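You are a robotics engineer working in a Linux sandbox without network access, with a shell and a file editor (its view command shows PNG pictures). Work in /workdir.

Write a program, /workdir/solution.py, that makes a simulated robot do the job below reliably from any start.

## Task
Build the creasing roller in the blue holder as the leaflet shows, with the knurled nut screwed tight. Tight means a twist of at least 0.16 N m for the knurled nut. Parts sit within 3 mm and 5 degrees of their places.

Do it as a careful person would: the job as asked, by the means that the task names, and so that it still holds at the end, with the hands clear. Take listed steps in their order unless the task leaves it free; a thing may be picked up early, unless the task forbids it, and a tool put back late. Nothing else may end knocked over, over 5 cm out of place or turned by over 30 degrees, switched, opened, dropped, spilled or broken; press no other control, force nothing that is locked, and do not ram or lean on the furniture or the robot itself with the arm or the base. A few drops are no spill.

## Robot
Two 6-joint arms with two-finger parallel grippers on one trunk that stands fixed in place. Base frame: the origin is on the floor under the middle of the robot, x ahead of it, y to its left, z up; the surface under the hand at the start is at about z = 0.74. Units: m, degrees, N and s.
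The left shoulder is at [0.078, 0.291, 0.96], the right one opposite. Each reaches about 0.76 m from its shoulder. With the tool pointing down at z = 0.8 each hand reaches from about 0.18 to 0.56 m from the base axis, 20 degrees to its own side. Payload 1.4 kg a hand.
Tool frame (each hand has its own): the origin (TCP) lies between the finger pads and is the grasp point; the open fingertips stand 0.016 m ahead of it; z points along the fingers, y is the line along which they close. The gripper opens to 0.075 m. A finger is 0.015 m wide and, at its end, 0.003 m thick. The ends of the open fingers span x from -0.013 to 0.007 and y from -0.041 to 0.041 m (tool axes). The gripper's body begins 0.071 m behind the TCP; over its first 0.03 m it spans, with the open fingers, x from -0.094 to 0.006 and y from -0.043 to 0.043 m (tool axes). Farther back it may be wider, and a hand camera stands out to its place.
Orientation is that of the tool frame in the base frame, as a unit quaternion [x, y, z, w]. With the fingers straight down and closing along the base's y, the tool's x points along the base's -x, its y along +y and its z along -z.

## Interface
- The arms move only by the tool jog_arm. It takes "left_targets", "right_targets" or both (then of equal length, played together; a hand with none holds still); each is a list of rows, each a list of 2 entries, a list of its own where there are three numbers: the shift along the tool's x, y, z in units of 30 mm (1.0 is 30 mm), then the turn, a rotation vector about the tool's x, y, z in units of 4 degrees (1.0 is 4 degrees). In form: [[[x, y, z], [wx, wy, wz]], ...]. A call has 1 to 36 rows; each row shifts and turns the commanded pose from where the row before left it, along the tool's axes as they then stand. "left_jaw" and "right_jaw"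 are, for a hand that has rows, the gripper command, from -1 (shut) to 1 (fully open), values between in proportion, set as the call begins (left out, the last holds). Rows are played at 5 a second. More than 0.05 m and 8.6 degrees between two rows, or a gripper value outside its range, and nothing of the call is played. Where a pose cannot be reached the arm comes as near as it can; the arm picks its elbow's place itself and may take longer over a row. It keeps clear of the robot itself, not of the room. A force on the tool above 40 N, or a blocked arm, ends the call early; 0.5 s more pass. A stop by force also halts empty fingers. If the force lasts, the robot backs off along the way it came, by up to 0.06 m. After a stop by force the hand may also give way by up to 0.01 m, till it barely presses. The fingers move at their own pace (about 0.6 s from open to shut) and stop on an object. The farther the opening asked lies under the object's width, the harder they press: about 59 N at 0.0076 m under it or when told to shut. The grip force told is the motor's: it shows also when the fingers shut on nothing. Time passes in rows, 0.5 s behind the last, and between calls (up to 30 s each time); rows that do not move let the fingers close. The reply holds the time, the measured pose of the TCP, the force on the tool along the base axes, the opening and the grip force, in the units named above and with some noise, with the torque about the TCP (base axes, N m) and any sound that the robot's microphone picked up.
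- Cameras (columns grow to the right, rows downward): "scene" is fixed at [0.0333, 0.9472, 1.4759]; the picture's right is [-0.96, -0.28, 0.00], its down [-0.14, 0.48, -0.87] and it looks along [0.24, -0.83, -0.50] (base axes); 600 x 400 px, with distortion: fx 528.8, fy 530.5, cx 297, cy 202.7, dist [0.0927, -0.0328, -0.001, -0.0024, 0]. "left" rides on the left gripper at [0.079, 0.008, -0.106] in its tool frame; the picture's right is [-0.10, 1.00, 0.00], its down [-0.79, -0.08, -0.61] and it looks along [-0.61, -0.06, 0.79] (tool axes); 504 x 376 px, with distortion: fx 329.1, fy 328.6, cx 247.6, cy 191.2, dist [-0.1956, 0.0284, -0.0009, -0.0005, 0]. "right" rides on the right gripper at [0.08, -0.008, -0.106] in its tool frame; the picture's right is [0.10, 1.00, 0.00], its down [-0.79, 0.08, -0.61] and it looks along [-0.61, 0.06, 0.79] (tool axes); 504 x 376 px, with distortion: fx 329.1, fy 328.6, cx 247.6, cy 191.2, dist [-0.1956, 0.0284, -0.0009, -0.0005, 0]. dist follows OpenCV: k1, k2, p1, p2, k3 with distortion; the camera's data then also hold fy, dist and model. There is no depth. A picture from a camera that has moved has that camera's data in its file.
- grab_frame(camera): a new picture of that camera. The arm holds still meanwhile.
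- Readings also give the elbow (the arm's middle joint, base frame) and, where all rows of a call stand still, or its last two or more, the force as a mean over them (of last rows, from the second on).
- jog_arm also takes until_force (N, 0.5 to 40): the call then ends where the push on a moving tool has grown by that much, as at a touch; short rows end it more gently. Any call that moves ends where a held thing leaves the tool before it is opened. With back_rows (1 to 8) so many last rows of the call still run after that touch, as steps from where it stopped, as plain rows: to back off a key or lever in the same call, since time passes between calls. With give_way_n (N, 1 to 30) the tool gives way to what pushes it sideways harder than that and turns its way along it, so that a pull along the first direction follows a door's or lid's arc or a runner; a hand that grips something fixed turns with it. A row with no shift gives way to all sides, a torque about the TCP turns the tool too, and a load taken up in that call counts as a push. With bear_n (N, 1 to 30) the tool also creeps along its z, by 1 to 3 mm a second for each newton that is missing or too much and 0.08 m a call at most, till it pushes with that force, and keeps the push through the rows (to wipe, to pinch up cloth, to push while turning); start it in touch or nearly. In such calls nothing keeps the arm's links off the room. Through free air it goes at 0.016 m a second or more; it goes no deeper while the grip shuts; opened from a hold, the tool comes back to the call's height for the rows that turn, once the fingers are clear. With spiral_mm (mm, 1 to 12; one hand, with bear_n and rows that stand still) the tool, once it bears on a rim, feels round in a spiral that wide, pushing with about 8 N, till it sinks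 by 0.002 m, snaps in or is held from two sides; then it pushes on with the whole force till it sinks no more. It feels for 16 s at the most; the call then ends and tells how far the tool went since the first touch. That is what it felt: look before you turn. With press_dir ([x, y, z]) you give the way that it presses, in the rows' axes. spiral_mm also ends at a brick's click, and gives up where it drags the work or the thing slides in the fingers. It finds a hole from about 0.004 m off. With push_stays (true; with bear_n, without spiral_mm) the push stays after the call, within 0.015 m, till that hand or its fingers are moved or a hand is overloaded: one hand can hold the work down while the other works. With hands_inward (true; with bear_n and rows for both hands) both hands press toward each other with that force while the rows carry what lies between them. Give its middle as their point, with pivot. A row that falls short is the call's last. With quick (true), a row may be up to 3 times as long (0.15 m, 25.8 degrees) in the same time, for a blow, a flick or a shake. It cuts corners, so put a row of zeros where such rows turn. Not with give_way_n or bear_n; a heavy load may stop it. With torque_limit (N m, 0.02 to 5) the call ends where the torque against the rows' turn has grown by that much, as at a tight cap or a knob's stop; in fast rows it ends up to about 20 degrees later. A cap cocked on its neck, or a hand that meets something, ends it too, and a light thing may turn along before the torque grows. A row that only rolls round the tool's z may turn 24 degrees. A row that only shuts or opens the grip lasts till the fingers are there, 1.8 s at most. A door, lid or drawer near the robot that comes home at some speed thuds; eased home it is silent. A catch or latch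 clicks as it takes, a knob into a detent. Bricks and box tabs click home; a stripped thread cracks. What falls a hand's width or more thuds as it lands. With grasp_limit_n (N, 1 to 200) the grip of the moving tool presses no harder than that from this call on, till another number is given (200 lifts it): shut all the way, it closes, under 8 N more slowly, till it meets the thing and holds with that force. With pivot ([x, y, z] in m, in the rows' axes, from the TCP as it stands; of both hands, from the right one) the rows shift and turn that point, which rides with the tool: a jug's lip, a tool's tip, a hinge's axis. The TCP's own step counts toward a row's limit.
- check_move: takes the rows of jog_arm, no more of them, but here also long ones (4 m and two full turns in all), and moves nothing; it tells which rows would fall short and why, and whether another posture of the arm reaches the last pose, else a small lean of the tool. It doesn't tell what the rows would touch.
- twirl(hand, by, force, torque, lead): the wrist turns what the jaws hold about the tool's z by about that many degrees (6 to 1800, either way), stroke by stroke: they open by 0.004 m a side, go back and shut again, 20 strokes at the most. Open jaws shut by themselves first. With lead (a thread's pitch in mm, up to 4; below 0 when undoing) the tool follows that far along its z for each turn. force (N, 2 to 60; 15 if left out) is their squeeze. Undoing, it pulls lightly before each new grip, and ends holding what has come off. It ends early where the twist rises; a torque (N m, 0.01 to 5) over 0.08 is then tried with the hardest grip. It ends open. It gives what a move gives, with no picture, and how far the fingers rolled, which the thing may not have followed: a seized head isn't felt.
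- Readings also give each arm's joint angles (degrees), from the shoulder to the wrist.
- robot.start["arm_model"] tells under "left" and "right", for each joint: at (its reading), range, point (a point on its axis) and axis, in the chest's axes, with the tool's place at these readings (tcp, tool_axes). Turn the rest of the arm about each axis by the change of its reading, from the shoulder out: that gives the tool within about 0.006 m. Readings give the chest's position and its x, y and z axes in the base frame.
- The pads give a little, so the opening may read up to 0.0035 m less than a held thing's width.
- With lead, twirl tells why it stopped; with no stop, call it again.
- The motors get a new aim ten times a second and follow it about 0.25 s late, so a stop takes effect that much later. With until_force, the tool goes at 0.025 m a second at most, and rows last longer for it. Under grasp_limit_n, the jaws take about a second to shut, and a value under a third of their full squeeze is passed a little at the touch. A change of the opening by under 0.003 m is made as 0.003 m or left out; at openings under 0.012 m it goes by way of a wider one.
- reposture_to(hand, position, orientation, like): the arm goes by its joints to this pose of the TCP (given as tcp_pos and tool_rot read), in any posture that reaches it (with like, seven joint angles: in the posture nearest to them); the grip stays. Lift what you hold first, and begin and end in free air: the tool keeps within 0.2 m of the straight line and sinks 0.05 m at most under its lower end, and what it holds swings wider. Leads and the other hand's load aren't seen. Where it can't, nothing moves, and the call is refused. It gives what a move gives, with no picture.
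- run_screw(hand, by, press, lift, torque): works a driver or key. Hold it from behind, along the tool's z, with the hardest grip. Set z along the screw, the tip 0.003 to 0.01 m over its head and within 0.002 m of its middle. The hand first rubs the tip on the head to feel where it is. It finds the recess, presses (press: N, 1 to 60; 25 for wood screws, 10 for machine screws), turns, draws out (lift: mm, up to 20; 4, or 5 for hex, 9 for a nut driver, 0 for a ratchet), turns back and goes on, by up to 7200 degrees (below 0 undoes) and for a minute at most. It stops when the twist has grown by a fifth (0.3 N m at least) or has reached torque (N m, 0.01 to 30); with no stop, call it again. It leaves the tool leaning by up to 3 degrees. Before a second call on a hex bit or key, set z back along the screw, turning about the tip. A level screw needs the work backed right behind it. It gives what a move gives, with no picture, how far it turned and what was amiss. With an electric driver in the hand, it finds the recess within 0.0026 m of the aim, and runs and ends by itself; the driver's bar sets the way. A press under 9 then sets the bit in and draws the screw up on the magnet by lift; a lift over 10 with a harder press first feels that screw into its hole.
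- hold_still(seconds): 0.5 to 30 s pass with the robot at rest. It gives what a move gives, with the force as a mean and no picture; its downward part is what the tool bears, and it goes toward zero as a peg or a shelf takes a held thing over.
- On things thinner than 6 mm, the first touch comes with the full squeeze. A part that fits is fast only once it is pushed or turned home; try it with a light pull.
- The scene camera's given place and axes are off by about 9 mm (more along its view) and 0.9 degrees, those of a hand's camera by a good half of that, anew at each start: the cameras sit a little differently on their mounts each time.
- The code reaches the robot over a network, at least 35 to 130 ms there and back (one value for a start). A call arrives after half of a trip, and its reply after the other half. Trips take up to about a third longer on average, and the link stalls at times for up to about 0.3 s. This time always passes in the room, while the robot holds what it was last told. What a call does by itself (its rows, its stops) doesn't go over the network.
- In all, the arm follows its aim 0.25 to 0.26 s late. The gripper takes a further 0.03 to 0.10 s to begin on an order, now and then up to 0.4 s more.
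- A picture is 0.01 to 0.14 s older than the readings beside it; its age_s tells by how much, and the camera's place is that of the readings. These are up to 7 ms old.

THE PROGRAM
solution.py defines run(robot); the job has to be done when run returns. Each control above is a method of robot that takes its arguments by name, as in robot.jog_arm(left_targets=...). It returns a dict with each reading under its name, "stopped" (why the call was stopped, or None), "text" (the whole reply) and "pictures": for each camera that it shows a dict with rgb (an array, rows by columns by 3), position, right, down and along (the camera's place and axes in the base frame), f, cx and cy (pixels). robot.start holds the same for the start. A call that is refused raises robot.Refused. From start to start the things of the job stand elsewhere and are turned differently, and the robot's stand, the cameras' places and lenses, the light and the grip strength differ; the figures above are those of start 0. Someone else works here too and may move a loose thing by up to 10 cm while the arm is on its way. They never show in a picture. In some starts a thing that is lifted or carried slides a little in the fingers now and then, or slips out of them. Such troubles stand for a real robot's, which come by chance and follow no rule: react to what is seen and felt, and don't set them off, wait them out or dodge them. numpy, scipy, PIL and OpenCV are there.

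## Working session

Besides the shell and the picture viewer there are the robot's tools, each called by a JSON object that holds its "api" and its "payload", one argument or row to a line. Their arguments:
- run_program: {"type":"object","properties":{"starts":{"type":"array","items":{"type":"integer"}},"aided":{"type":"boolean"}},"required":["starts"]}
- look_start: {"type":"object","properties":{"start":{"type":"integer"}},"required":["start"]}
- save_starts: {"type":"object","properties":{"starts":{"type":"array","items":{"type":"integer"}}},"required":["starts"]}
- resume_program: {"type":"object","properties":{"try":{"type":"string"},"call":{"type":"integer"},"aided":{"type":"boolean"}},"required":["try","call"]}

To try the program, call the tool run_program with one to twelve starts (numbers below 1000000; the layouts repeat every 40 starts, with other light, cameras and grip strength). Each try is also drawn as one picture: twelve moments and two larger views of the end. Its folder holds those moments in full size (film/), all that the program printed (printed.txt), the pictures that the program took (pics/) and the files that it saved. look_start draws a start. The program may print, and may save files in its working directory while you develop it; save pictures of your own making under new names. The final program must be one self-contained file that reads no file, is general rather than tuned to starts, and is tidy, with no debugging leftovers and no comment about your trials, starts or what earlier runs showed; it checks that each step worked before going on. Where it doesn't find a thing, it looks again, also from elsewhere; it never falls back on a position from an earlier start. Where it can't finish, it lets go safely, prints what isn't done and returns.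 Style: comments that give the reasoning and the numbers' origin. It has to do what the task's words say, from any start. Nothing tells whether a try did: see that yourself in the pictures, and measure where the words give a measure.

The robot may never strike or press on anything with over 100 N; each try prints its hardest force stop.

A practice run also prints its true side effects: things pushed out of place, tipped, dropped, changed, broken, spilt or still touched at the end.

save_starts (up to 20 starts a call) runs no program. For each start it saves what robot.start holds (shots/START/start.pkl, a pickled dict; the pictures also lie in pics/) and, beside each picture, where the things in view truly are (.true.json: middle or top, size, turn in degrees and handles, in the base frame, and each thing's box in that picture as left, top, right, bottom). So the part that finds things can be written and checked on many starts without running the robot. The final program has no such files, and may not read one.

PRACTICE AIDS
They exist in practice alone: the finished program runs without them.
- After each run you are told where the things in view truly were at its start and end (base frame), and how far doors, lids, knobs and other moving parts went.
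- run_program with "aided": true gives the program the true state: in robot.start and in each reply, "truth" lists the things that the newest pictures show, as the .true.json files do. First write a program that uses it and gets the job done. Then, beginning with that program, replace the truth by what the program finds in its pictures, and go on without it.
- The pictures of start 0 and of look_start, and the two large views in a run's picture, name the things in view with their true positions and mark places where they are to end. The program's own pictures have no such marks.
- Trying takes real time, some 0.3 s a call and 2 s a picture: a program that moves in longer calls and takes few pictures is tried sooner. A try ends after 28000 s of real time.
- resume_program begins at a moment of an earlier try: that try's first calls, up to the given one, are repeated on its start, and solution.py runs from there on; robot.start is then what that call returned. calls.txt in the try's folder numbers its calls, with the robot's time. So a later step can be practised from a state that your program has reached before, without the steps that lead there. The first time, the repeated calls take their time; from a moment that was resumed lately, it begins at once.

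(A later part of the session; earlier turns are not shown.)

```bash
cd /workdir; cat src/b_vision.py
```

```text
# ----------------------------------------------------------------------------------------
# Pictures.
# ----------------------------------------------------------------------------------------
class Camera:
    """A lens (OpenCV's model) and the pose from which it looks."""

    def __init__(self, picture):
        self.focal = np.array([picture["f"], picture["fy"]])
        self.centre = np.array([picture["cx"], picture["cy"]])
        self.dist = np.array(picture["dist"], float)
        self.pose = self.place(picture)

    @staticmethod
    def place(picture):
        return pose(picture["position"], squared([picture[k] for k in ("right", "down", "along")]))

    def distort(self, flat):
        k1, k2, p1, p2, k3 = self.dist
        x, y = flat[..., 0], flat[..., 1]
        r2 = x * x + y * y
        k = 1 + r2 * (k1 + r2 * (k2 + r2 * k3))
        return np.stack([x * k + 2 * p1 * x * y + p2 * (r2 + 2 * x * x),
                         y * k + 2 * p2 * x * y + p1 * (r2 + 2 * y * y)], -1)

    def project(self, points):
        """Pixels of points. What is far outside the view stays outside the picture."""
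        local = (points - self.pose[:3, 3]) @ self.pose[:3, :3]
        flat = local[..., :2] / np.maximum(local[..., 2:], 1e-3)
        flat /= np.maximum(np.linalg.norm(flat, axis=-1, keepdims=True) / 1.5, 1)
        return self.distort(flat) * self.focal + self.centre

    def slope(self, points):
        """Pixels per metre for a shift of each point along the base's axes (n x 2 x 3)."""
        pixels = self.project(points[:, None] + 1e-6 * np.eye(4, 3))
        return (pixels[:, :3] - pixels[:, 3:]).transpose(0, 2, 1) / 1e-6

    def ray(self, pixels):
        seen = (np.asarray(pixels, float) - self.centre) / self.focal
        flat = seen.copy()
        for _ in range(15):
            flat += seen - self.distort(flat)
        return np.concatenate([flat, np.ones_like(flat[..., :1])], -1) @ self.pose[:3, :3].T

    def at_height(self, pixels, z):
        ray = self.ray(pixels)
        return self.pose[:3, 3] + ray * (z - self.pose[2, 3]) / ray[..., 2:]


def sample(image, pixels):
    """The image's values at pixels, by linear interpolation."""
    at = [pixels[..., 1], pixels[..., 0]]
    if image.ndim == 2:
        return ndimage.map_coordinates(image, at, order=1, mode="nearest")
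    return np.stack([sample(image[..., c], pixels) for c in range(image.shape[2])], -1)


# Each tint is a test on (green, blue, light) as Photo.tones has them. The mat's green is 0.2.
TINTS = {
    "mat": lambda g, b, l: (g > 0.13) & (g < 0.32) & (abs(b) < 0.35),
    "gold": lambda g, b, l: (g > 0.2) & (b < -0.7),
    "red": lambda g, b, l: (g < -0.18) & (b < -0.5),
    "black": lambda g, b, l: (abs(g) < 0.08) & (abs(b + 0.05) < 0.22) & (l < -0.3),
    "pale": lambda g, b, l: (abs(g) < 0.08) & (abs(b + 0.08) < 0.22) & (l >= -0.3),
    "blue": lambda g, b, l: (abs(g) < 0.11) & (b > 0.14),
    "wood": lambda g, b, l: (abs(g - 0.03) < 0.11) & (b < -0.33),
}


def has_tint(tones, tint):
    return TINTS[tint](tones[..., 0], tones[..., 1], tones[..., 2])


class Photo:
    """One picture of a hand camera, with the searches that are run on it."""

    def __init__(self, picture):
        self.camera = Camera(picture)
        rgb = picture["rgb"].astype(np.float32)
        # Edges are read in linear light, where blur doesn't push them toward the dark side.
        self.linear = cv2.GaussianBlur((rgb / 255) ** 2.2, (0, 0), 0.6)
        # Ratios of colours do not change with shade; taken against the mat's own, they
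        # do not change with the light or the camera's cast either.
        red, green, blue = np.log(cv2.GaussianBlur(rgb, (0, 0), 0.6) + 6).transpose(2, 0, 1)
        self.tones = np.dstack([green - (red + blue) / 2, blue - red,
                                np.max([red, green, blue], 0)])
        mat = has_tint(self.tones, "mat")
        if mat.any():
            self.tones[..., 1:] -= np.median(self.tones[mat], 0)[1:]
        self.free = np.ones(mat.shape, np.uint8)
        self.free[:3] = self.free[-3:] = self.free[:, :3] = self.free[:, -3:] = 0

    def hide(self, points, margin=7):
        """Leaves the hull of these points out of all searches."""
        hull = cv2.convexHull(self.camera.project(points).round().astype(np.int32))
        cv2.fillPoly(self.free, [hull], 0)
        cv2.polylines(self.free, [hull], True, 0, margin)

    def shows(self, points):
        return sample(self.free, self.camera.project(points)) > 0

    def plan(self, z, low, high, cell=0.001):
        """The picture laid onto the level z: points, their tones, and which are in view."""
        xs, ys = (np.arange(a, b, cell) for a, b in zip(low, high))
        points = np.stack(np.broadcast_arrays(xs[:, None], ys[None], z), -1)
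        u, v = self.camera.project(points).astype(np.float32).transpose(2, 0, 1)
        return (points, cv2.remap(self.tones, u, v, cv2.INTER_LINEAR),
                cv2.remap(self.free, u, v, cv2.INTER_NEAREST) > 0)

    def edges(self, pixels, normals, reach, rising=False):
        """Offset (px) and strength of the edge nearest to each pixel, along its normal."""
        steps = np.arange(-reach - 1, reach + 1.01, 0.5)
        profile = sample(self.linear, pixels[:, None] + steps[:, None] * normals[:, None])
        profile *= 116 / (profile.mean((1, 2), keepdims=True) + 1e-3) ** 0.55   # in grey levels
        change, steps = profile[:, 2:] - profile[:, :-2], steps[1:-1]
        strength = (np.maximum(change.sum(2) / np.sqrt(3), 0) if rising
                    else np.linalg.norm(change, axis=2))
        best = np.argmax((strength * np.exp(-0.5 * (steps / (reach + 0.5)) ** 2))[:, 1:-1], 1) + 1
        rows = np.arange(len(best))
        for _ in range(2):
            uphill = np.sign(strength[rows, best + 1] - strength[rows, best - 1]).astype(int)
            uphill *= strength[rows, best + uphill] > strength[rows, best]
            best = np.clip(best + uphill, 1, len(steps) - 2)
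        a, b, c = (strength[rows, best + k] for k in (-1, 0, 1))
        return steps[best] + 0.25 * np.clip((a - c) / np.minimum(a - 2 * b + c, -1e-6), -1, 1), b

    def fit(self, outline, values, spread, reaches, rising=False):
        """Fits an outline to the picture's edges.

        outline(values) gives points and the directions in which the edge runs at them,
        counterclockwise round the shape. Returns the values, the share of points that lie
        on an edge, and for each point the edge's pixel, its normal and whether it counts.
        """
        start = values = np.array(values, float)
        prior = np.diag(1 / np.square(spread))
        for reach in reaches:
            points, along = outline(values)
            pixels = self.camera.project(points)
            normals = unit((self.camera.project(points + 1e-5 * along) - pixels)[:, ::-1] * (-1, 1))
            offsets, strength = self.edges(pixels, normals, reach, rising)
            usable = (sample(self.free, pixels) > 0) & (strength > 1.5)
            slope = np.stack([((self.camera.project(outline(values + step)[0]) - pixels) * normals)
                              .sum(1) / 1e-6 for step in 1e-6 * np.eye(len(values))], 1)
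            trust = usable * np.minimum(strength / (np.median(strength) + 1e-6), 1) / 0.3 ** 2
            weights = trust
            for _ in range(6):
                change = np.linalg.solve(slope.T * weights @ slope + prior,
                                         slope.T * weights @ offsets + prior @ (start - values))
                misfit = offsets - slope @ change
                weights = trust / (1 + (misfit / (0.25 * reach)) ** 2)
            values = values + change
        good = usable & (abs(misfit) < 0.7)
        return Fit(values, good.mean(), pixels + offsets[:, None] * normals, normals, good)

    def fit_circle(self, frame, radius, reaches, inside=None):
        """A circle in a frame's x-y plane, "dark" or "bright" inside if that is known.

        The values are its middle's x, y and its radius.
        """
        rim = circle(1.0, count=40)
        along = np.cross(UP, rim) @ frame[:3, :3].T * (-1 if inside == "bright" else 1)
        return self.fit(lambda v: (apply(frame, v[2] * rim + (v[0], v[1], 0)), along),
                        [0, 0, radius], [0.005, 0.005, 0.003], reaches, bool(inside))

    def find_circle(self, frame, radius, inside, reach):
        """The same for a circle that may lie as far as reach from the frame's origin."""
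        grid = np.arange(-reach, reach + 1e-4, 0.0005)
        shifts = np.stack(np.meshgrid(grid, grid, [0]), -1).reshape(-1, 1, 3)
        inner, outer = (sample(self.tones[..., 2],
                               self.camera.project(apply(frame, shifts + circle(radius + side))))
                        for side in (-0.001, 0.001))
        step = np.tanh((inner - outer) / 0.15) * (1 if inside == "bright" else -1)
        shift = shifts[np.argmax(step.mean(1) - 0.1 * np.linalg.norm(shifts[:, 0], axis=1) / reach), 0]
        fit = self.fit_circle(frame @ pose(shift), radius, (4, 2.5, 1.5), inside)
        return fit._replace(values=fit.values + shift)


Fit = namedtuple("Fit", "values support pixels normals good")
# What one picture says of one thing: its kind, the pixel of its top's middle, its yaw, and
# measurements that each put a point of it on a line through a pixel, within sigma pixels.
Sighting = namedtuple("Sighting", "kind middle yaw points pixels normals sigma")
WORKPLACE = ((0.14, -0.50), (0.76, 0.50))
BORE_LEVEL = TABLE + 0.017      # about the top of most rings


def pale_kind(photo, pixel, bore):
    """Tells the long spacer, the collar and the nut apart by the size of rim and bore."""
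    eye, middle = photo.camera.pose[:3, 3], photo.camera.at_height(pixel, BORE_LEVEL)
    # The rim is read where no wall of the ring shows beyond it: on its far half.
    spokes = circle(1.0, count=32)
    spokes = spokes[spokes @ (middle - eye) > 0]
    radii = np.arange(0.010, 0.020, 0.0001)
    profile = sample(photo.linear, photo.camera.project(middle + radii[:, None, None] * spokes))
    change = np.median(np.linalg.norm(np.gradient(profile, axis=0), axis=2), 1)
    rim = radii[np.argmax(ndimage.gaussian_filter1d(change, 3))]
    # Their ratio is good to 3 % from any distance, the size itself to 4 %.
    misfits = []
    for kind in (LONG_SPACER, COLLAR, NUT):
        scale = (eye[2] - TABLE - kind.height) / (eye[2] - BORE_LEVEL)
        misfits.append((np.hypot(np.log(rim / bore * kind.bore / kind.radius) / 0.03,
                                 np.log(bore * scale / kind.bore) / 0.04), kind))
    (best, kind), (second, _) = sorted(misfits)[:2]
    return kind if best < min(3.5, second - 1.5) else None


def find_rings(photo):
    """Rings that lie flat: a dark bore in a face of one tint."""
    points, tones, seen = photo.plan(BORE_LEVEL, *WORKPLACE)
    light = cv2.GaussianBlur(tones[..., 2], (0, 0), 1.2)
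    around = np.zeros((21, 21), np.uint8)
    spokes = circle(9.5, count=12)[:, :2].round().astype(int)   # mm: on every ring's face
    around[tuple((spokes + 10).T)] = 1
    score = ((cv2.erode(light, around) - cv2.GaussianBlur(light, (0, 0), 1.6))
             * cv2.erode(seen.astype(np.uint8), around, borderValue=0))
    found = []
    for cell in np.argwhere((score > 0.15) & (score == cv2.dilate(score, np.ones((15, 15))))):
        face = tones[tuple((cell + spokes).T)]
        tint = next((t for t in ("gold", "red", "black", "pale")
                     if has_tint(np.median(face, 0), t)), None)
        if tint is None or face[:, 0].std() > 0.07:
            continue
        guess = points[tuple(cell)]
        # The spindle's flange looks like a ring too, but it has no mat round it.
        beyond = sample(photo.tones, photo.camera.project(guess + circle(0.029)))
        if has_tint(beyond, "mat").mean() < 0.25:
            continue
        bore = photo.fit_circle(pose(guess), 0.0058, (3, 2, 1.5), "dark")
        if bore.support < 0.8 or not 0.0035 < bore.values[2] < 0.0078:
            continue
        pixel = photo.camera.project(guess + (*bore.values[:2], 0))
        kind = ({"gold": CREASING_WHEEL, "red": SHORT_SPACER, "black": FEED_WHEEL}.get(tint)
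                or pale_kind(photo, pixel, bore.values[2]))
        if kind:
            found.append(Sighting(kind, pixel, 0.0, np.array([(TABLE + kind.height) * UP] * 2),
                                  np.array([pixel] * 2), np.eye(2), np.full(2, 0.13)))
    return found


def square(half, z, count):
    """Points along a square's sides, clear of its corners, and the sides' directions."""
    side = np.stack([np.full(count, half), np.linspace(-0.75, 0.75, count) * half,
                     np.full(count, z)], 1)
    quarters = [turn(k * np.pi / 2 * UP) for k in range(4)]
    return (np.vstack([side @ q.T for q in quarters]),
            np.repeat([q[:, 1] for q in quarters], count, 0))


def placed(place):
    return pose((place[0], place[1], 0), turn(place[2] * UP))


def box_outline(kind):
    z = TABLE + kind.height
    parts = [square(kind.half, z, 12)] + [square(SOCKET, z, 6)] * (kind is HOLDER)
    return [np.vstack(both) for both in zip(*parts)]


def trace_box(photo, kind, place, known):
    """Fits the square top of the holder or the block, from a place that is nearly right."""
    model, along = box_outline(kind)

    # The fourth value lets the outline grow: the camera's height may be off.
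    def outline(v):
        return apply(placed(v), model * (1 + v[3], 1 + v[3], 1)), along @ turn(v[2] * UP).T

    fit = photo.fit(outline, (*place, 0), (0.005, 0.005, 0.1, 0.003 if known else 0.03),
                    (5, 2.5, 1.5))
    good, shown = fit.good, photo.shows(outline(fit.values)[0])
    sides = good[:48].reshape(4, 12).sum(1) >= 5
    if not (sides[::2].any() and sides[1::2].any()) or good.sum() < 0.7 * shown.sum():
        return None
    frame, z = placed(fit.values), TABLE + kind.height
    face = apply(frame, square(kind.half - 0.005, z, 6)[0])
    face = sample(photo.tones, photo.camera.project(face[photo.shows(face)]))
    if len(face) < 6 or has_tint(face, kind.tint).mean() < 0.7:
        return None
    if not known:
        # Without a place to go by, it must show nearly whole, with its socket or the spindle.
        middle = sample(photo.tones, photo.camera.project(apply(frame, circle(0.004, z))))
        odd = np.linalg.norm(middle - np.median(face, 0), axis=1).mean()
        if shown.mean() < 0.75 or sides.sum() < 3 or odd < 0.25 or abs(fit.values[3]) > 0.08:
            return None
    return Sighting(kind, photo.camera.project(apply(frame, z * UP)), fit.values[2], model[good],
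                    fit.pixels[good], fit.normals[good], np.full(good.sum(), 0.45))


def find_box(photo, kind):
    """Searches patches of the right tint for a square with edges all round and an odd middle."""
    z, size = TABLE + kind.height, round(1000 * kind.half)
    points, tones, seen = photo.plan(z, *WORKPLACE, cell=0.002)
    tinted = (has_tint(tones, kind.tint) & seen).astype(np.float32)
    # The top fills its own square, and little of its tint lies well outside that.
    fill = cv2.blur(tinted, (size, size)) - 1.5 * cv2.blur(tinted, (3 * size, 3 * size))
    peaks = np.argwhere((fill > 0.3) & (fill == cv2.dilate(fill, np.ones((size, size)))))
    for peak in sorted(map(tuple, peaks), key=lambda cell: -fill[cell])[:4]:
        spots, tones, seen = photo.plan(z, points[peak][:2] - 0.09, points[peak][:2] + 0.09)
        tinted = has_tint(tones, kind.tint) & seen
        if not tinted.any():
            continue
        rims = np.sqrt(sum(np.square(g).sum(2) for g in np.gradient(tones, axis=(0, 1))))
        rims = cv2.GaussianBlur(np.minimum(rims / 0.06, 1) * seen, (0, 0), 1.2)
        odd = np.minimum(np.linalg.norm(tones - np.median(tones[tinted], 0), axis=2) / 0.4, 1)
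        middles = np.mgrid[56:126:2, 56:126:2].reshape(2, -1).T
        best = (0, None)
        for yaw in np.radians(np.arange(-45, 45, 4)):
            score = 0
            for image, comb, weight in ((rims, box_outline(kind)[0], 1.0),
                                        (tinted, square(kind.half - 0.004, 0, 6)[0], 1.0),
                                        (odd * seen, circle(0.004, count=8), 0.5)):
                cells = middles[:, None] + (1000 * comb @ turn(yaw * UP).T)[:, :2].round().astype(int)
                score = score + weight * image[cells[..., 0], cells[..., 1]].mean(1)
            best = max(best, (score.max(), (*spots[tuple(middles[np.argmax(score)])][:2], yaw)))
        sighting = trace_box(photo, kind, best[1], known=False)
        if sighting:
            return sighting
    return None


def find_fingertip(photo, expected):
    """The pixel of a fingertip's near corner, where it stands out against the mat."""
    u, v = expected.round().astype(int)
    tones = cv2.GaussianBlur(photo.tones[v - 32:v + 50, u - 32:u + 32], (0, 0), 0.8)
    labels = ndimage.label((tones[..., 0] < 0.12) & (tones[..., 2] < -0.15))[0]
    rising = labels[-1][labels[-1] > 0]
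    if not rising.size:
        return None
    rows, columns = np.nonzero(labels == np.bincount(rising).argmax())
    top = rows.min()
    tip = np.array([columns[rows <= top + 2].mean() + u - 32, top + v - 32])
    beside = sample(photo.tones, tip + [(0, -6), (-9, 0), (9, 0), (-12, 5), (12, 5)])
    if top < 3 or (rows == top + 5).sum() > 13 or not has_tint(beside, "mat").all():
        return None
    for _ in range(2):
        tip[1] -= photo.edges(tip + [(-1, 0), (0, 0), (1, 0)],
                              np.tile([0.0, -1], (3, 1)), 3, True)[0].mean()
        out = np.repeat([(-1.0, 0), (1.0, 0)], 2, 0)
        flanks = photo.edges(tip + [(-4, 3), (-4, 4), (4, 3), (4, 4)], out, 3, True)[0]
        tip[0] += flanks @ out[:, 0] / 4
    return tip


def find_tip(photo, place):
    """The spindle's tip near a place: the far half of its end, and the thread's two flanks."""
    away = np.append(unit(place[:2] - photo.camera.pose[:2, 3]), 0)
    across = np.cross(UP, away)
    angles = np.radians([-90] * 10 + list(range(-57, 60, 6)) + [90] * 10)[:, None]
    out = np.cos(angles) * away + np.sin(angles) * across
    flank = np.linspace(0.016, 0.003, 10)
    depth = np.r_[flank, [0] * 20, flank[::-1]][:, None]
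    model = place + np.where(depth, THREAD_RADIUS, END_RADIUS) * out - depth * UP
    along = np.vstack([[UP] * 10, np.cross(UP, out[10:30]), [-UP] * 10])
    grid = np.arange(-0.004, 0.0041, 0.0004)
    shifts = np.stack(np.meshgrid(grid, grid, [0]), -1).reshape(-1, 1, 3)
    inner, outer = (sample(photo.tones, photo.camera.project(model + shifts + side * out))
                    for side in (-0.0007, 0.0007))
    # Steel has no green in it, which tells the tip from the mat whatever its shade.
    score = (np.tanh(np.linalg.norm((inner - outer) * (3, 1, 1), axis=2) / 0.3)
             - np.tanh(abs(inner[..., 0]) / 0.15))
    shift = shifts[np.argmax(score.mean(1)), 0]
    fit = photo.fit(lambda v: (model + (*v, 0), along), shift[:2], (0.002, 0.002), (2.5, 1.5))
    if fit.good[10:30].sum() < 13 or fit.support < 0.6:
        return None
    return place + (*fit.values, 0)
```

```bash
cd /workdir; cat src/c_map.py src/d_motion.py
```

```text
# ----------------------------------------------------------------------------------------
# The map: where things lie and what the arms' errors are, fitted together to all pictures.
# ----------------------------------------------------------------------------------------
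class Mark:
    """A thing at one place. When it is moved, it gets a new mark."""

    def __init__(self, kind, index):
        self.kind, self.slot = kind, slice(index, index + 3)
        self.seen = 0
        self.gone = False


# slack is the part of the joints' errors that is new in each picture.
View = namedtuple("View", "name angles loads play slack camera sightings")


class Map:
    SLACK = np.radians(0.03)    # what the arm's model leaves unexplained, per joint
    FINGERTIPS = np.array([(0.006, side * (WIDE / 2 + 0.0015), 0.016) for side in (-1, 1)])

    def __init__(self, start):
        self.arms = arms = {name: Kinematics(start, name) for name in ("left", "right")}
        self.slots = {name: slice(i * Kinematics.COUNT, (i + 1) * Kinematics.COUNT)
                      for i, name in enumerate(arms)}
        self.spread = np.tile(Kinematics.SPREAD, len(arms))
        self.prior = np.tile(Kinematics.USUAL, len(arms))
        self.values = self.prior.copy()
        self.views, self.marks = [], []
        self.tips = {name: ([], []) for name in arms}
        self.lens = {name: Camera(start["pictures"][name]) for name in arms}

    def errors(self, name):
        return self.values[self.slots[name]]

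    def place(self, mark):
        return self.values[mark.slot]

    def seat(self, name):
        """The camera's true pose in the tool frame."""
        return self.arms[name].seat @ nudge(self.errors(name)[Kinematics.SEAT])

    def aim(self, view):
        """Sets the view's camera to its true pose; returns how the errors move it."""
        view.camera.pose, slope = self.arms[view.name].camera(self.errors(view.name), view)
        return slope

    def misfit(self, view):
        """The view's misfits (px), and their slopes by the values and by its slack."""
        motion, pairs = self.aim(view), view.sightings
        counts = [len(s.points) for _, s in pairs]
        points = np.vstack([apply(placed(self.place(m)), s.points) for m, s in pairs])
        pixels = np.vstack([s.pixels for _, s in pairs])
        normals = np.vstack([s.normals for _, s in pairs])
        misfit = ((pixels - view.camera.project(points)) * normals).sum(1)
        by_point = np.einsum("ni,nij->nj", normals, view.camera.slope(points))
        by_arm = np.hstack([-by_point,
                            np.cross(by_point, points - view.camera.pose[:3, 3])]) @ motion
        slope = np.zeros((len(misfit), len(self.values)))
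        slope[:, self.slots[view.name]] = by_arm
        for (mark, _), end, count in zip(pairs, np.cumsum(counts), counts):
            rows = slice(end - count, end)
            spoke = points[rows, :2] - self.place(mark)[:2]
            x, y = by_point[rows, :2].T
            slope[rows, mark.slot] = np.stack([x, y, y * spoke[:, 0] - x * spoke[:, 1]], 1)
        return misfit, slope, by_arm[:, 5:36:6]

    def note_fingertips(self, name, photo):
        self.lens[name].pose = self.arms[name].seat
        for found, pixel in zip(self.tips[name], self.lens[name].project(self.FINGERTIPS)):
            tip = find_fingertip(photo, pixel)
            if tip is not None:
                found.append(tip)

    def tip_misfit(self, name):
        """The open fingertips in the picture tie the camera to the hand that carries it."""
        camera, points = self.lens[name], self.FINGERTIPS
        camera.pose = self.seat(name)
        misfit = np.array([np.median(found, 0) for found in self.tips[name]]) - camera.project(points)
        by_point = camera.slope(points)
        by_turn = np.cross(by_point, (points - camera.pose[:3, 3])[:, None])
        slope = np.zeros((4, len(self.values)))
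        slope[:, self.slots[name]][:, Kinematics.SEAT] = np.concatenate(
            [-by_point @ camera.pose[:3, :3], by_turn @ camera.pose[:3, :3]], 2).reshape(4, 6)
        return misfit.ravel(), slope

    def refine(self, tolerance):
        """One Gauss-Newton step, with each view's slack eliminated.

        Misfits of more than about three times the tolerance (px) count for little.
        """
        normal = np.diag(self.spread ** -2)
        pull = (self.prior - self.values) / self.spread ** 2
        for name, tips in self.tips.items():
            if all(tips):
                misfit, slope = self.tip_misfit(name)
                normal += slope.T @ slope / 0.3 ** 2
                pull += slope.T @ misfit / 0.3 ** 2
        follow = []
        for view in filter(lambda v: v.sightings, self.views):
            misfit, slope, by_slack = self.misfit(view)
            sigma = np.concatenate([s.sigma for _, s in view.sightings])
            weights = 1 / sigma ** 2 / (1 + (misfit / 3) ** 2 / (sigma ** 2 + tolerance ** 2)) ** 2
            own = np.linalg.inv(by_slack.T * weights @ by_slack + np.eye(6) / self.SLACK ** 2)
            shared = by_slack.T * weights @ slope
            own_pull = by_slack.T * weights @ misfit - view.slack / self.SLACK ** 2
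            normal += slope.T * weights @ slope - shared.T @ own @ shared
            pull += slope.T * weights @ misfit - shared.T @ own @ own_pull
            follow.append((view, own @ own_pull, own @ shared))
        step = np.linalg.solve(normal, pull)
        self.values += step
        for view, alone, shared in follow:
            view.slack[:] += alone - shared @ step

    def pair(self, view, sighting, reach):
        """Books a sighting on the nearest mark of its kind within reach, or on a new one."""
        place = view.camera.at_height(sighting.middle, TABLE + sighting.kind.height)[:2]
        near = [(np.linalg.norm(self.place(m)[:2] - place), m) for m in self.marks
                if m.kind is sighting.kind and not m.gone]
        distance, mark = min(near, key=lambda both: both[0], default=(np.inf, None))
        if distance >= reach:
            mark = Mark(sighting.kind, len(self.values))
            self.marks.append(mark)
            self.values = np.append(self.values, (*place, sighting.yaw))
            self.prior = np.append(self.prior, (*place, sighting.yaw))
            self.spread = np.append(self.spread, (0.1, 0.1, 1.0))
            # Two things cannot overlap, so whatever was marked here has been moved.
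            for other in self.marks[:-1]:
                if other.kind is not HOLDER and np.linalg.norm(self.place(other)[:2] - place) < 0.024:
                    other.gone = True
        # A square looks the same every quarter turn.
        quarters = round((sighting.yaw - self.place(mark)[2]) / (np.pi / 2))
        view.sightings.append(
            (mark, sighting._replace(points=apply(spun(90 * quarters), sighting.points))))
        mark.seen += 1

    def note_bare(self, view, photo):
        """Marks at which the picture shows bare mat are gone."""
        for mark in self.marks:
            spots = np.append(self.place(mark)[:2], TABLE + mark.kind.height) + circle(0.009)
            if (mark.kind is not HOLDER and all(mark is not m for m, _ in view.sightings)
                    and photo.shows(spots).all()
                    and has_tint(sample(photo.tones, photo.camera.project(spots)), "mat").mean() > 0.6):
                mark.gone = True

    def calibrate(self, shots, search):
        """The first fit, from (photo, view) pairs taken while the errors were unknown."""
        # The same thing may show centimetres apart at first, so only its kind tells which it
        # is; the two creasing wheels have to wait for the second round.
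        self.views = [view for _, view in shots]
        for reach, tolerances in ((np.inf, (30, 30, 10, 3, 3, 1, 1)), (0.012, (3, 3, 1, 1)),
                                  (0.003, (1, 0, 0))):
            count = len(self.arms) * Kinematics.COUNT
            self.values, self.prior, self.spread = (
                numbers[:count] for numbers in (self.values, self.prior, self.spread))
            self.marks = []
            for photo, view in shots:
                view.sightings.clear()
                self.aim(view)
                for sighting in search(photo):
                    if reach < 1 or sighting.kind is not CREASING_WHEEL:
                        self.pair(view, sighting, reach)
                if reach < 0.01:
                    self.note_bare(view, photo)
            for tolerance in tolerances:
                self.refine(tolerance)
        for view in self.views:
            self.aim(view)

    def add(self, view, photo, sightings):
        """Takes in a later picture. What won't fit its mark has been moved a little."""
        self.views.append(view)
        for sighting in sightings:
            self.pair(view, sighting, 0.015)
        for tolerance in (2, 0.5, 0):
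            self.refine(tolerance)
        if sightings:
            ends = np.cumsum([len(s.points) for s in sightings])
            misfits = np.split(self.misfit(view)[0], ends[:-1])
            for pair, sighting, misfit in zip(list(view.sightings), sightings, misfits):
                if np.sqrt(np.mean(misfit ** 2)) > 1.0:
                    view.sightings[:] = [other for other in view.sightings if other is not pair]
                    if sighting.kind is not HOLDER:
                        self.pair(view, sighting, 0)
        self.aim(view)
        self.note_bare(view, photo)


# ----------------------------------------------------------------------------------------
# Moving a hand to true poses.
# ----------------------------------------------------------------------------------------
STILL = [[0, 0, 0], [0, 0, 0]]
GAIN = 0.7      # each move scatters by about 0.4 mm, so a miss is not taken out in full


def line(a, b, step=0.02, angle=6.0):
    """Poses along the straight way from a to b, both included."""
    six = gap(a, b)
    count = max(np.linalg.norm(six[:3]) / step, np.degrees(np.linalg.norm(six[3:])) / angle, 1)
    return [moved(a, six * t) for t in np.linspace(0, 1, int(np.ceil(count)) + 1)]


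def hand_balls(opening):
    """Balls (x, y, z, radius) in the tool frame that cover fingers, gripper and camera."""
    fingers = []
    for side in (-1, 1):
        end, base = finger_corners(opening, side).reshape(2, 2, 2, 3)
        for up, across in product(np.linspace(0, 1, 8), np.linspace(0, 1, 8)):
            level = end + up * (base - end)
            fingers.extend(level[0] + across * (level[1] - level[0]))
    rail = [(x, y, -0.078, 0.007) for x, y in product(np.linspace(-0.087, 0, 7),
                                                      np.linspace(-0.04, 0.04, 7))]
    stalk = [(x, 0, -0.128, 0.014) for x in (0.0, 0.02, 0.04, 0.06)]
    return np.vstack([np.c_[fingers, np.zeros(len(fingers))], rail, stalk,
                      [(0.083, 0, -0.122, 0.028), (-0.044, 0, -0.115, 0.036)]])


def carried(frame, balls):
    return np.c_[apply(frame, balls[:, :3]), balls[:, 3]]


def balls_round(kind):
    return np.c_[np.vstack([circle(kind.radius), circle(kind.radius, kind.height)]), np.zeros(48)]


class Held:
    """A thing in the fingers: the tool's pose in its frame, and the circle that shows it.

    That circle is a ring's dark bore or the spindle's bright flange, at the thing's height.
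    """

    def __init__(self, kind, grip, width):
        self.kind, self.grip, self.width = kind, grip, width
        self.radius, self.inside = (kind.bore, "dark") if kind.bore else (kind.radius, "bright")


class Hand:
    """One arm. All poses here are true ones, on the map; the readings stay inside."""

    def __init__(self, robot, name, chart):
        self.robot, self.name, self.chart, self.arm = robot, name, chart, chart.arms[name]
        self.side = 1 if name == "left" else -1
        self.angles, self.play, self.slack = self.arm.zero, np.zeros(6), np.zeros(6)
        self.held = None
        self.misreads = []          # the tool by each picture, seen from the tool as read
        self.read(robot.start)

    def read(self, reply):
        self.reply = reply
        self.opening = reply[self.name + "_opening"]
        *vector, scalar = unit(np.array(reply[self.name + "_tool_rot"]))
        rotation = turn(2 * np.arctan2(np.linalg.norm(vector), scalar) * unit(np.array(vector)))
        # The joint angles are rounded to 0.1 degrees, nearly 1 mm; the tool's place is finer.
        rounded = np.radians(reply[self.name + "_joint angles"])[self.arm.joints]
        self.reading = pose(reply[self.name + "_tcp_pos"], rotation)
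        misread = np.median(self.misreads or [np.zeros(3)], 0)
        angles = self.arm.solve(self.reading @ pose(misread), rounded)[0]
        # A motor that turns back first crosses its joint's play.
        width = abs(Kinematics.USUAL[Kinematics.PLAY]) + np.radians(0.02)
        self.play = np.clip(self.play + (angles - self.angles) / width, -1, 1)
        self.angles = angles
        return reply

    def links(self, angles):
        return self.arm.flawed(self.chart.errors(self.name), self.arm.loads(angles), self.play,
                               self.slack)

    @property
    def pose(self):
        return self.arm.chain(self.angles, self.links(self.angles))[6]

    @property
    def load(self):
        """Balls in the tool frame round what the fingers hold."""
        if self.held is None:
            return np.zeros((0, 4))
        return carried(inverse(self.held.grip), balls_round(self.held.kind))

    def reach(self, target, guess, caution=1.0):
        """Joint angles for a true pose, or None if they come near a joint's end."""
        angles, reached = self.arm.solve(target, guess, self.links(guess))
        # A nearly straight elbow makes the hand's height uncertain.
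        room = caution * np.radians([6, 6, 26, 6, 6, 5])
        inside = np.all((angles > self.arm.low + room) & (angles < self.arm.high - room))
        return angles if reached and inside else None

    def bearing(self, place):
        """Direction of a place from the shoulder, in degrees."""
        return np.degrees(np.arctan2(*(np.asarray(place)[:2] - self.arm.shoulder[:2])[::-1]))

    def balls(self, angles, shape):
        """Balls round the hand, its wrist and its forearm at these joint angles."""
        frames = self.arm.chain(angles, self.links(self.angles))
        elbow, wrist, knuckle, roll = frames[2:6, :3, 3]
        limb = [(elbow + wrist) / 2, wrist, knuckle, 1.6 * knuckle - 0.6 * roll, roll]
        return np.vstack([carried(frames[6], shape), np.c_[limb, np.full(5, 0.045)]])

    def jog(self, rows, **options):
        """Plays rows, 36 to a call; says whether they all ran."""
        for first in range(0, len(rows), 36):
            reply = self.read(self.robot.jog_arm(
                **{self.name + "_targets": rows[first:first + 36]}, **options))
            if reply["stopped"]:
                note("  stopped:", reply["stopped"])
            if self.held and self.opening < self.held.width - 0.005:
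                self.lose()
            if reply["stopped"] or "out of reach" in reply["text"]:
                return False
        return True

    def lose(self):
        kind, self.held = self.held.kind, None
        raise Slipped("the %s slipped out of the fingers" % kind.name)

    def jog_through(self, way, **options):
        """Runs through joint angles; the first is where the command now stands."""
        tools = [self.arm.chain(angles)[6] for angles in way]
        steps = [inverse(a) @ b for a, b in zip(tools, tools[1:])]
        rows = [[(s[:3, 3] / 0.03).tolist(), (np.degrees(turn_vector(s[:3, :3])) / 4).tolist()]
                for s in steps]
        # After a brisk move the arm needs a moment more to come to rest.
        return self.jog(rows + [STILL] * (1 + int(np.linalg.norm(rows[-1][0]) > 0.1)), **options)

    def follow(self, poses, **options):
        """Runs through true poses; the first is where the command now stands."""
        way = [self.angles]
        for target in poses:
            way.append(self.arm.solve(target, way[-1], self.links(way[-1]))[0])
        return self.jog_through(way[1:], **options)

    def slide(self, target, step=0.02, **options):
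        return self.follow(line(self.pose, target, step), **options)

    def settle(self, target, across=0.0005, along=0.001, tries=6):
        """Creeps up on a pose. The joints stick, so each try adds what is still missing."""
        for _ in range(tries):
            miss = gap(self.pose, target)
            if (np.hypot(*miss[:2]) < across and abs(miss[2]) < along
                    and np.linalg.norm(miss[3:]) < np.radians(0.6)):
                return
            if not self.slide(moved(self.pose, GAIN * miss)):
                return

    def sink(self, target, step=0.004, push=0.009):
        """Goes down to a pose in short calls; returns how far above it the hand came to rest.

        In free air the hand trails its command by up to 5 mm. Where it trails by more than
        push, it bears on something, with about 1 N for each further millimetre.
        """
        lag = 0.0
        while True:
            before = self.pose
            miss = gap(before, target)
            if miss[2] > -0.0007:
                return -miss[2]
            if lag > push:
                self.slide(raised(before, lag - 0.004))
                return -miss[2]
            shift = GAIN * miss
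            shift[2] = max(miss[2] - 0.0005, -step)
            if not self.slide(moved(before, shift), max(step / 3, 0.002)):
                return -gap(self.pose, target)[2]
            lag += gap(before, self.pose)[2] - shift[2]

    def feel(self, width):
        """Bears down on a rim and spirals till what it holds sinks into the hole."""
        self.jog([STILL] * 3, bear_n=6, spiral_mm=1000 * width, press_dir=(-self.pose[2, :3]).tolist())

    def jaws(self, opening):
        self.held = None
        self.jog([STILL], **{self.name + "_jaw": float(np.clip(2 * opening / WIDE - 1, -1, 1))})

    def photo(self):
        """A new picture with the hand itself masked out, and its view for the map."""
        photo = Photo(self.robot.grab_frame(camera=self.name)["pictures"][self.name])
        tool = photo.camera.pose @ inverse(self.arm.seat)
        self.misreads.append(apply(inverse(self.reading), tool[:3, 3]))
        self.angles = self.arm.solve(tool, self.angles)[0]
        view = View(self.name, self.angles, self.arm.loads(self.angles), self.play,
                    self.slack.copy(), photo.camera, [])
        self.chart.aim(view)
        tool = self.tool_in(photo)
        for side in (-1, 1):
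            photo.hide(apply(tool, finger_corners(self.opening, side)))
        photo.hide(apply(tool, list(product((0.006, -0.09), (-0.07, 0.07), (-0.064, -0.1)))))
        return photo, view

    def tool_in(self, photo):
        return photo.camera.pose @ inverse(self.chart.seat(self.name))


# An upright obstacle: a rectangle about a frame's origin, widened by a radius, up to top.
Post = namedtuple("Post", "frame half radius top")
# The robot's own shelf, and the wall on its right.
FIXTURES = [Post(pose(), (0.165, 0.44), 0.0, 0.855), Post(pose((0, -1, 0)), (2, 0.46), 0.0, 2.0)]
LEAFLET_TOP, LEAFLET_LEAN = 1.01, np.radians(28)


def bare_mat(photos):
    """Points on the table, 5 mm apart, and how much bare mat lies round each (m)."""
    mat = False
    for photo in photos:
        points, tones, seen = photo.plan(TABLE, (0.15, -0.6), (0.9, 0.6), 0.005)
        mat = mat | ndimage.binary_opening(has_tint(tones, "mat") & seen, np.ones((2, 2)))
    return points, 0.005 * ndimage.distance_transform_edt(mat)


def leaflet_front(points, bare):
    """(y, x) along the foot of the leaflets: where a wide stretch without mat begins."""
    covered = ndimage.binary_opening(bare == 0, np.ones((14, 16)))      # larger than any part
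    covered[points[..., 0] < 0.529], covered[-1] = False, True
    front = points[np.argmax(covered, 0), 0, 0] - 0.005
    return points[0, :, 1], ndimage.minimum_filter1d(front, 5)


def clearance(balls, posts, front):
    """How near these balls come to anything that stands on the table."""
    x, y, z, radius = balls.T
    edge = np.interp(y, *front)
    nearest = np.maximum((edge - x) * np.cos(LEAFLET_LEAN) + (z - TABLE) * np.sin(LEAFLET_LEAN),
                         z - LEAFLET_TOP)
    for post in posts:
        outside = abs(apply(inverse(post.frame), balls[:, :3])[:, :2]) - post.half
        beside = (np.linalg.norm(np.maximum(outside, 0), axis=1) + np.minimum(outside.max(1), 0)
                  - post.radius)
        above = z - post.top
        nearest = np.minimum(nearest, np.where((beside > 0) & (above > 0), np.hypot(beside, above),
                                               np.maximum(beside, above)))
    return (nearest - radius).min()
```

```bash
cd /workdir; cat src/e_job.py
```

```text
# ----------------------------------------------------------------------------------------
# The bench: looking it over, getting about on it, choosing grips.
# ----------------------------------------------------------------------------------------
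# The left hand's views (x, y, yaw, tilt); the right hand's are their mirror images. Together
# they show all of the mat within reach about three times, from varied postures.
SURVEY = ((0.28, 0.18, -15, 0), (0.44, 0.18, -15, 10), (0.40, 0.12, -75, 10),
          (0.40, 0.36, -90, -10), (0.32, 0.12, 45, 0), (0.40, 0.0, 75, -20),
          (0.44, 0.24, 90, -20))
SURVEY_LEVEL = 0.97             # the fingertips pass 5 cm over the spindle
PARKING = (0.25, 0.38, 1.0)
HANDY = (0.31, 0.0)             # both hands reach here with ease
PAD = np.array([0, 0, 0.011])   # the middle of the fingers' ends, in the tool frame
HOLDER_TOP = TABLE + 0.034
TIP_LEVEL = HOLDER_TOP - FOOT + TIP
SPINDLE_GRIP = TIP - 0.058      # on the smooth shaft, with the tip clear of the gripper's body
NUT_OPENING = 0.043


def holding(tilt, height):
    """The tool's pose in the frame of an upright thing that it holds at this height."""
    return pose(height * UP - leaning(tilt) @ PAD, leaning(tilt))


def holding_ring(kind, tilt, spare=0.0025):
    """The same for a ring, with the fingers' lowest corner at least spare over its bottom."""
    slant = np.radians(abs(tilt))
    return holding(tilt, max(spare + 0.005 * np.cos(slant) + 0.006 * np.sin(slant),
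                             kind.height / 2))


# pick and place are the yaws (degrees) of the thing's frame where it is taken and put.
Plan = namedtuple("Plan", "cost hand grip opening pick place")


class Bench:
    def __init__(self, robot):
        self.chart = Map(robot.start)
        self.hands = [Hand(robot, name, self.chart) for name in self.chart.arms]
        self.mat = None
        self.front = ((0.0,), (0.53,))      # till the leaflets are seen, they may be that near
        self.holder = None
        self.in_block = True
        self.built = []                     # (radius, top) of what stands in the holder
        self.tip_shift = np.zeros(3)

    # -- Looking ---------------------------------------------------------------------------

    def marks(self, kind):
        """Where things of a kind were seen and not missed since, the best known first."""
        return sorted((m for m in self.chart.marks if m.kind is kind and not m.gone),
                      key=lambda m: -m.seen)

    def frame(self, mark, z=TABLE):
        return raised(placed(self.chart.place(mark)), z)

    def axis(self, z):
        """The point of the mounted spindle at a level; it may lean a little in its socket."""
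        return (self.frame(self.holder, z)[:3, 3]
                + self.tip_shift * (z - HOLDER_TOP) / (TIP_LEVEL - HOLDER_TOP))

    def shoot(self, hand):
        photo, view = hand.photo()
        if hand.opening > WIDE - 0.0004:
            self.chart.note_fingertips(hand.name, photo)
        return photo, view

    def search(self, photo):
        boxes = []
        for kind in (HOLDER, BLOCK):
            known = self.marks(kind)[:1] if self.holder else []
            box = known and trace_box(photo, kind, self.chart.place(known[0]), known=True)
            if not box and not (known and kind is HOLDER):
                box = find_box(photo, kind)
            boxes += [box] if box else []
        return boxes + find_rings(photo)

    def look(self, hand):
        """Takes a picture and brings the map and the hand's own pose up to date with it."""
        photo, view = self.shoot(hand)
        plain = photo.free.copy()
        if hand.held:
            photo.hide(carried(hand.tool_in(photo), hand.load)[:, :3], 15)
        bottom = HOLDER_TOP
        for radius, top in self.built:
            photo.hide(apply(self.frame(self.holder, 0),
                             np.vstack([circle(radius, bottom), circle(radius, top)])))
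            bottom = top
        self.chart.add(view, photo, self.search(photo))
        hand.slack, photo.free, photo.sightings = view.slack, plain, view.sightings
        return photo

    def lookouts(self, swing=0):
        return [(hand, spun(hand.side * yaw + swing, (x, hand.side * y, SURVEY_LEVEL))
                 @ pose(rotation=leaning(tilt)))
                for hand in self.hands for x, y, yaw, tilt in SURVEY]

    def survey(self):
        shots = []
        for swing in (0, 15):
            for hand, target in self.lookouts(swing):
                if hand.reach(target, hand.arm.zero) is not None:
                    self.travel(hand, target)
                    shots.append(self.shoot(hand))
            self.chart.calibrate(shots, self.search)
            if self.marks(HOLDER):
                break
        else:
            raise Trouble("the holder is nowhere to be seen")
        self.holder = self.marks(HOLDER)[0]
        self.mat = bare_mat([photo for photo, _ in shots])
        self.front = leaflet_front(*self.mat)

    def find(self, kind, near):
        """A mark for a thing. If it has none, the views that show near best come first."""
        def offside(lookout):
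            eye = lookout[1] @ lookout[0].arm.seat
            return -unit(np.append(near[:2], TABLE) - eye[:3, 3]) @ eye[:3, 2]

        for hand, target in sorted(self.lookouts(), key=offside) + self.lookouts(-15):
            if self.marks(kind):
                break
            if hand.reach(target, hand.arm.zero) is not None:
                note("  hunting", kind.name, hand.name)
                hand.jaws(WIDE)
                self.travel(hand, target)
                self.look(hand)
        if not self.marks(kind):
            raise Trouble("the %s is nowhere to be seen" % kind.name)
        return self.marks(kind)[0]

    def sight(self, hand, mark):
        """Looks for a thing at its mark; returns the mark it has now, or None if it's away."""
        photo = self.look(hand)
        for other, _ in photo.sightings:
            if (other.kind is mark.kind and
                    np.linalg.norm((self.chart.place(other) - self.chart.place(mark))[:2]) < 0.005):
                return other
        # From less than 33 degrees up a bore hardly shows; only bare mat would tell then.
        if not mark.gone and unit((photo.camera.pose - self.frame(mark))[:3, 3])[2] < 0.55:
            return mark
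        note("  not there", mark.kind.name, self.chart.place(mark))
        mark.gone = True
        return None

    # -- Getting about ---------------------------------------------------------------------

    def posts(self, but=None, spindle=True):
        posts = list(FIXTURES)
        for mark in self.chart.marks:
            if mark.gone or mark is but:
                continue
            frame, kind = self.frame(mark, 0), mark.kind
            if isinstance(kind, Ring):
                posts.append(Post(frame, (0, 0), kind.radius, TABLE + kind.height))
                continue
            posts.append(Post(frame, (kind.half, kind.half), 0, TABLE + kind.height))
            if kind is BLOCK and self.in_block:
                posts.append(Post(frame, (0, 0), SHAFT_RADIUS, TABLE + kind.height - FOOT + TIP))
            if kind is HOLDER:
                # Its ears run along y, whichever quarter turn the mark has.
                quarters = round(self.chart.place(mark)[2] / (np.pi / 2))
                posts.append(Post(frame @ spun(-90 * quarters), (0.012, 0.052), 0, TABLE + 0.012))
                posts += [Post(frame, (0, 0), radius, top) for radius, top in self.built if spindle]
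        return posts

    def overhead(self, hand, tool, angles):
        """Angles that bring the hand and its load high above all, drawn in as reach needs."""
        lowest = carried(tool, np.vstack([hand_balls(WIDE), hand.load]))[:, 2].min()
        tool = raised(tool, max(0.935 - lowest, 0))
        inward = np.append(unit(hand.arm.shoulder[:2] - tool[:2, 3]), 0)
        for pull in np.arange(0, 0.3, 0.02):
            found = hand.reach(pose(pull * inward) @ tool, angles)
            if found is not None:
                return [found]
        return []

    def route(self, hand, goal):
        """The way through joint angles to a goal: straight if that is clear, else over the top."""
        shape, posts = np.vstack([hand_balls(hand.opening), hand.load]), self.posts()
        start = hand.angles
        tools = [hand.arm.chain(q, hand.links(q))[6] for q in (start, goal)]
        rise, sink = (self.overhead(hand, tool, q) for tool, q in zip(tools, (start, goal)))

        def room(angles):
            balls = hand.balls(angles, shape)
            return min(clearance(balls, posts, self.front), balls[:, 2].min() - TABLE)

        enough = min(0.018, 0.8 * room(start), 0.8 * room(goal))
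        options = []
        for stops in ([], sink, rise, rise + sink):
            stops, way = [start, *stops, goal], [start]
            for a, b in zip(stops, stops[1:]):
                # Even steps of at most 3 cm and 6 degrees of the tool.
                tools = [hand.arm.chain(a + t * (b - a))[6] for t in np.linspace(0, 1, 7)]
                count = 6 * max(max(np.linalg.norm(g[:3]) / 0.03, np.linalg.norm(g[3:]) / 0.105)
                                for g in map(gap, tools, tools[1:]))
                way += list(np.linspace(a, b, int(count) + 2)[1:])
            options.append((min(room(q) for a, b in zip(way, way[1:])
                                for q in ((a + b) / 2, b)), way))
            if options[-1][0] >= enough:
                break
        least, way = max(options, key=lambda option: option[0])
        if least < min(enough, 0.004) - 0.001:
            raise Trouble("no clear way for the %s hand" % hand.name)
        return way

    def travel(self, hand, target):
        for other in self.hands:
            if other is not hand:
                self.park(other)
        self.drive(hand, target)

    def drive(self, hand, target):
        goal = hand.reach(target, hand.arm.zero, 0.4)
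        if goal is None:
            raise Trouble("a place is out of the %s hand's reach" % hand.name)
        hand.slack = np.zeros(6)
        for _ in range(3):
            if hand.jog_through(self.route(hand, goal)):
                return
            hand.slide(raised(hand.pose, 0.02))
        raise Trouble("the %s arm was stopped on its way" % hand.name)

    def park(self, hand):
        target = pose(np.multiply(PARKING, (1, hand.side, 1)), leaning(0))
        if np.linalg.norm(gap(hand.pose, target)[:3]) > 0.04:
            self.drive(hand, target)

    # -- Choosing a grip -------------------------------------------------------------------

    def stance(self, hand, frame, grip, lifts, opening, posts):
        """The cost of working at these heights over a frame with this grip; None if it can't."""
        angles, shape, room = hand.arm.zero, hand_balls(opening), 1.0
        for lift in lifts:
            angles = hand.reach(raised(frame, lift) @ grip, angles)
            if angles is None:
                return None
            room = min(room, clearance(hand.balls(angles, shape), posts, self.front))
        if room < 0.003:
            return None
        # A bent elbow and a wrist near its middle place the hand best.
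        return (max(0.015 - room, 0) / 0.004 + (angles[5] / 1.2) ** 2
                + max(np.radians(45) - angles[2], 0) / 0.2)

    def plan_spindle(self, block):
        source = self.frame(block, TABLE + BLOCK.height - FOOT)
        socket = self.frame(self.holder, HOLDER_TOP - FOOT)
        plans = []
        for hand, tilt in product(self.hands, (15, 25, 35, 45, 55)):
            grip = holding(tilt, SPINDLE_GRIP)
            # The foot fits the socket every quarter turn.
            for yaw in range(0, 90, 15):
                both = []
                for frame, but in ((source, block), (socket, None)):
                    ahead = hand.bearing(frame[:3, 3]) - np.degrees(turn_vector(frame[:3, :3])[2])
                    first = yaw + 90 * np.floor((ahead - yaw) / 90)
                    options = [(self.stance(hand, frame @ spun(a), grip, (0.045, 0), 0.05,
                                            self.posts(but)), a) for a in (first, first + 90)]
                    both += sorted((cost, a) for cost, a in options if cost is not None)[:1]
                if len(both) == 2:
                    plans.append(Plan(both[0][0] + both[1][0] + tilt / 15, hand, grip, 0.05,
                                      both[0][1], both[1][1]))
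        return min(plans, key=lambda plan: plan.cost, default=None)

    def best_stance(self, hand, place, grip, lifts, opening, posts):
        """(cost, yaw) of the best way to turn the hand about a round thing, or None."""
        best = None
        for offset in (0, 15, -15, 30, -30, 45, -45, 60, -60, 75, -75, 90, -90, 105, -105):
            if best and best[0] < (np.radians(abs(offset)) / 1.2) ** 2:
                break
            yaw = hand.bearing(place) + offset
            cost = self.stance(hand, spun(yaw, place), grip, lifts, opening, posts)
            if cost is not None and (best is None or cost < best[0]):
                best = (cost, yaw)
        return best

    def plan_ring(self, mark, goal, lifts, tilts):
        """The cheapest hand and tilt that take a ring from its mark to a goal, or None."""
        kind, best = mark.kind, None
        # Among close neighbours the fingers open less far.
        for opening in (2 * kind.radius + 0.02, 2 * kind.radius + 0.009):
            for tilt, hand in product(tilts, self.hands):
                grip, cost = holding_ring(kind, tilt), abs(tilt - 10) / 10
                if best and best.cost < cost:
                    continue
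                place = self.best_stance(hand, goal, grip, lifts, opening, self.posts(mark, False))
                pick = place and self.best_stance(hand, self.frame(mark)[:3, 3], grip, (0.05, 0),
                                                  opening, self.posts(mark))
                if pick and (best is None or cost + pick[0] + place[0] < best.cost):
                    best = Plan(cost + pick[0] + place[0], hand, grip, opening, pick[1], place[1])
            if best:
                break
        return best

    def plan_strokes(self):
        """The hand and grip that turn the nut farthest in one go, and the first and last yaw."""
        options, tip, posts = [], self.axis(TIP_LEVEL), self.posts(spindle=False)
        for hand, tilt in product(self.hands, range(10, 45, 5)):
            grip, ends = holding_ring(NUT, tilt, 0.0045), []
            for way in (1, -1):
                yaws = hand.bearing(tip) + way * np.arange(0, 91, 6)
                fits = [self.stance(hand, spun(yaw, tip), grip, (-NUT_ENTRY,), NUT_OPENING, posts)
                        is not None for yaw in yaws]
                ends.append(yaws[max((fits + [False]).index(False) - 1, 0)])
            options.append((ends[0] - ends[1] - 2 * tilt, hand, grip, *ends))
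        return max(options, key=lambda option: (option[3] - option[4] >= 48, option[0]))[1:]

    def free_spot(self, near):
        """The place on the mat nearest to near that has room for a ring and the fingers."""
        points, bare = self.mat
        spots = points[bare > 0.035]
        posts = self.posts()
        for spot in spots[np.argsort(np.linalg.norm(spots[:, :2] - near[:2], axis=1))][::3]:
            if (clearance(np.array([[*spot, 0.0]]), posts, self.front) > 0.055
                    and np.linalg.norm(spot - self.axis(TABLE)) > 0.11):
                return spot
        raise Trouble("there is no room on the mat")
```

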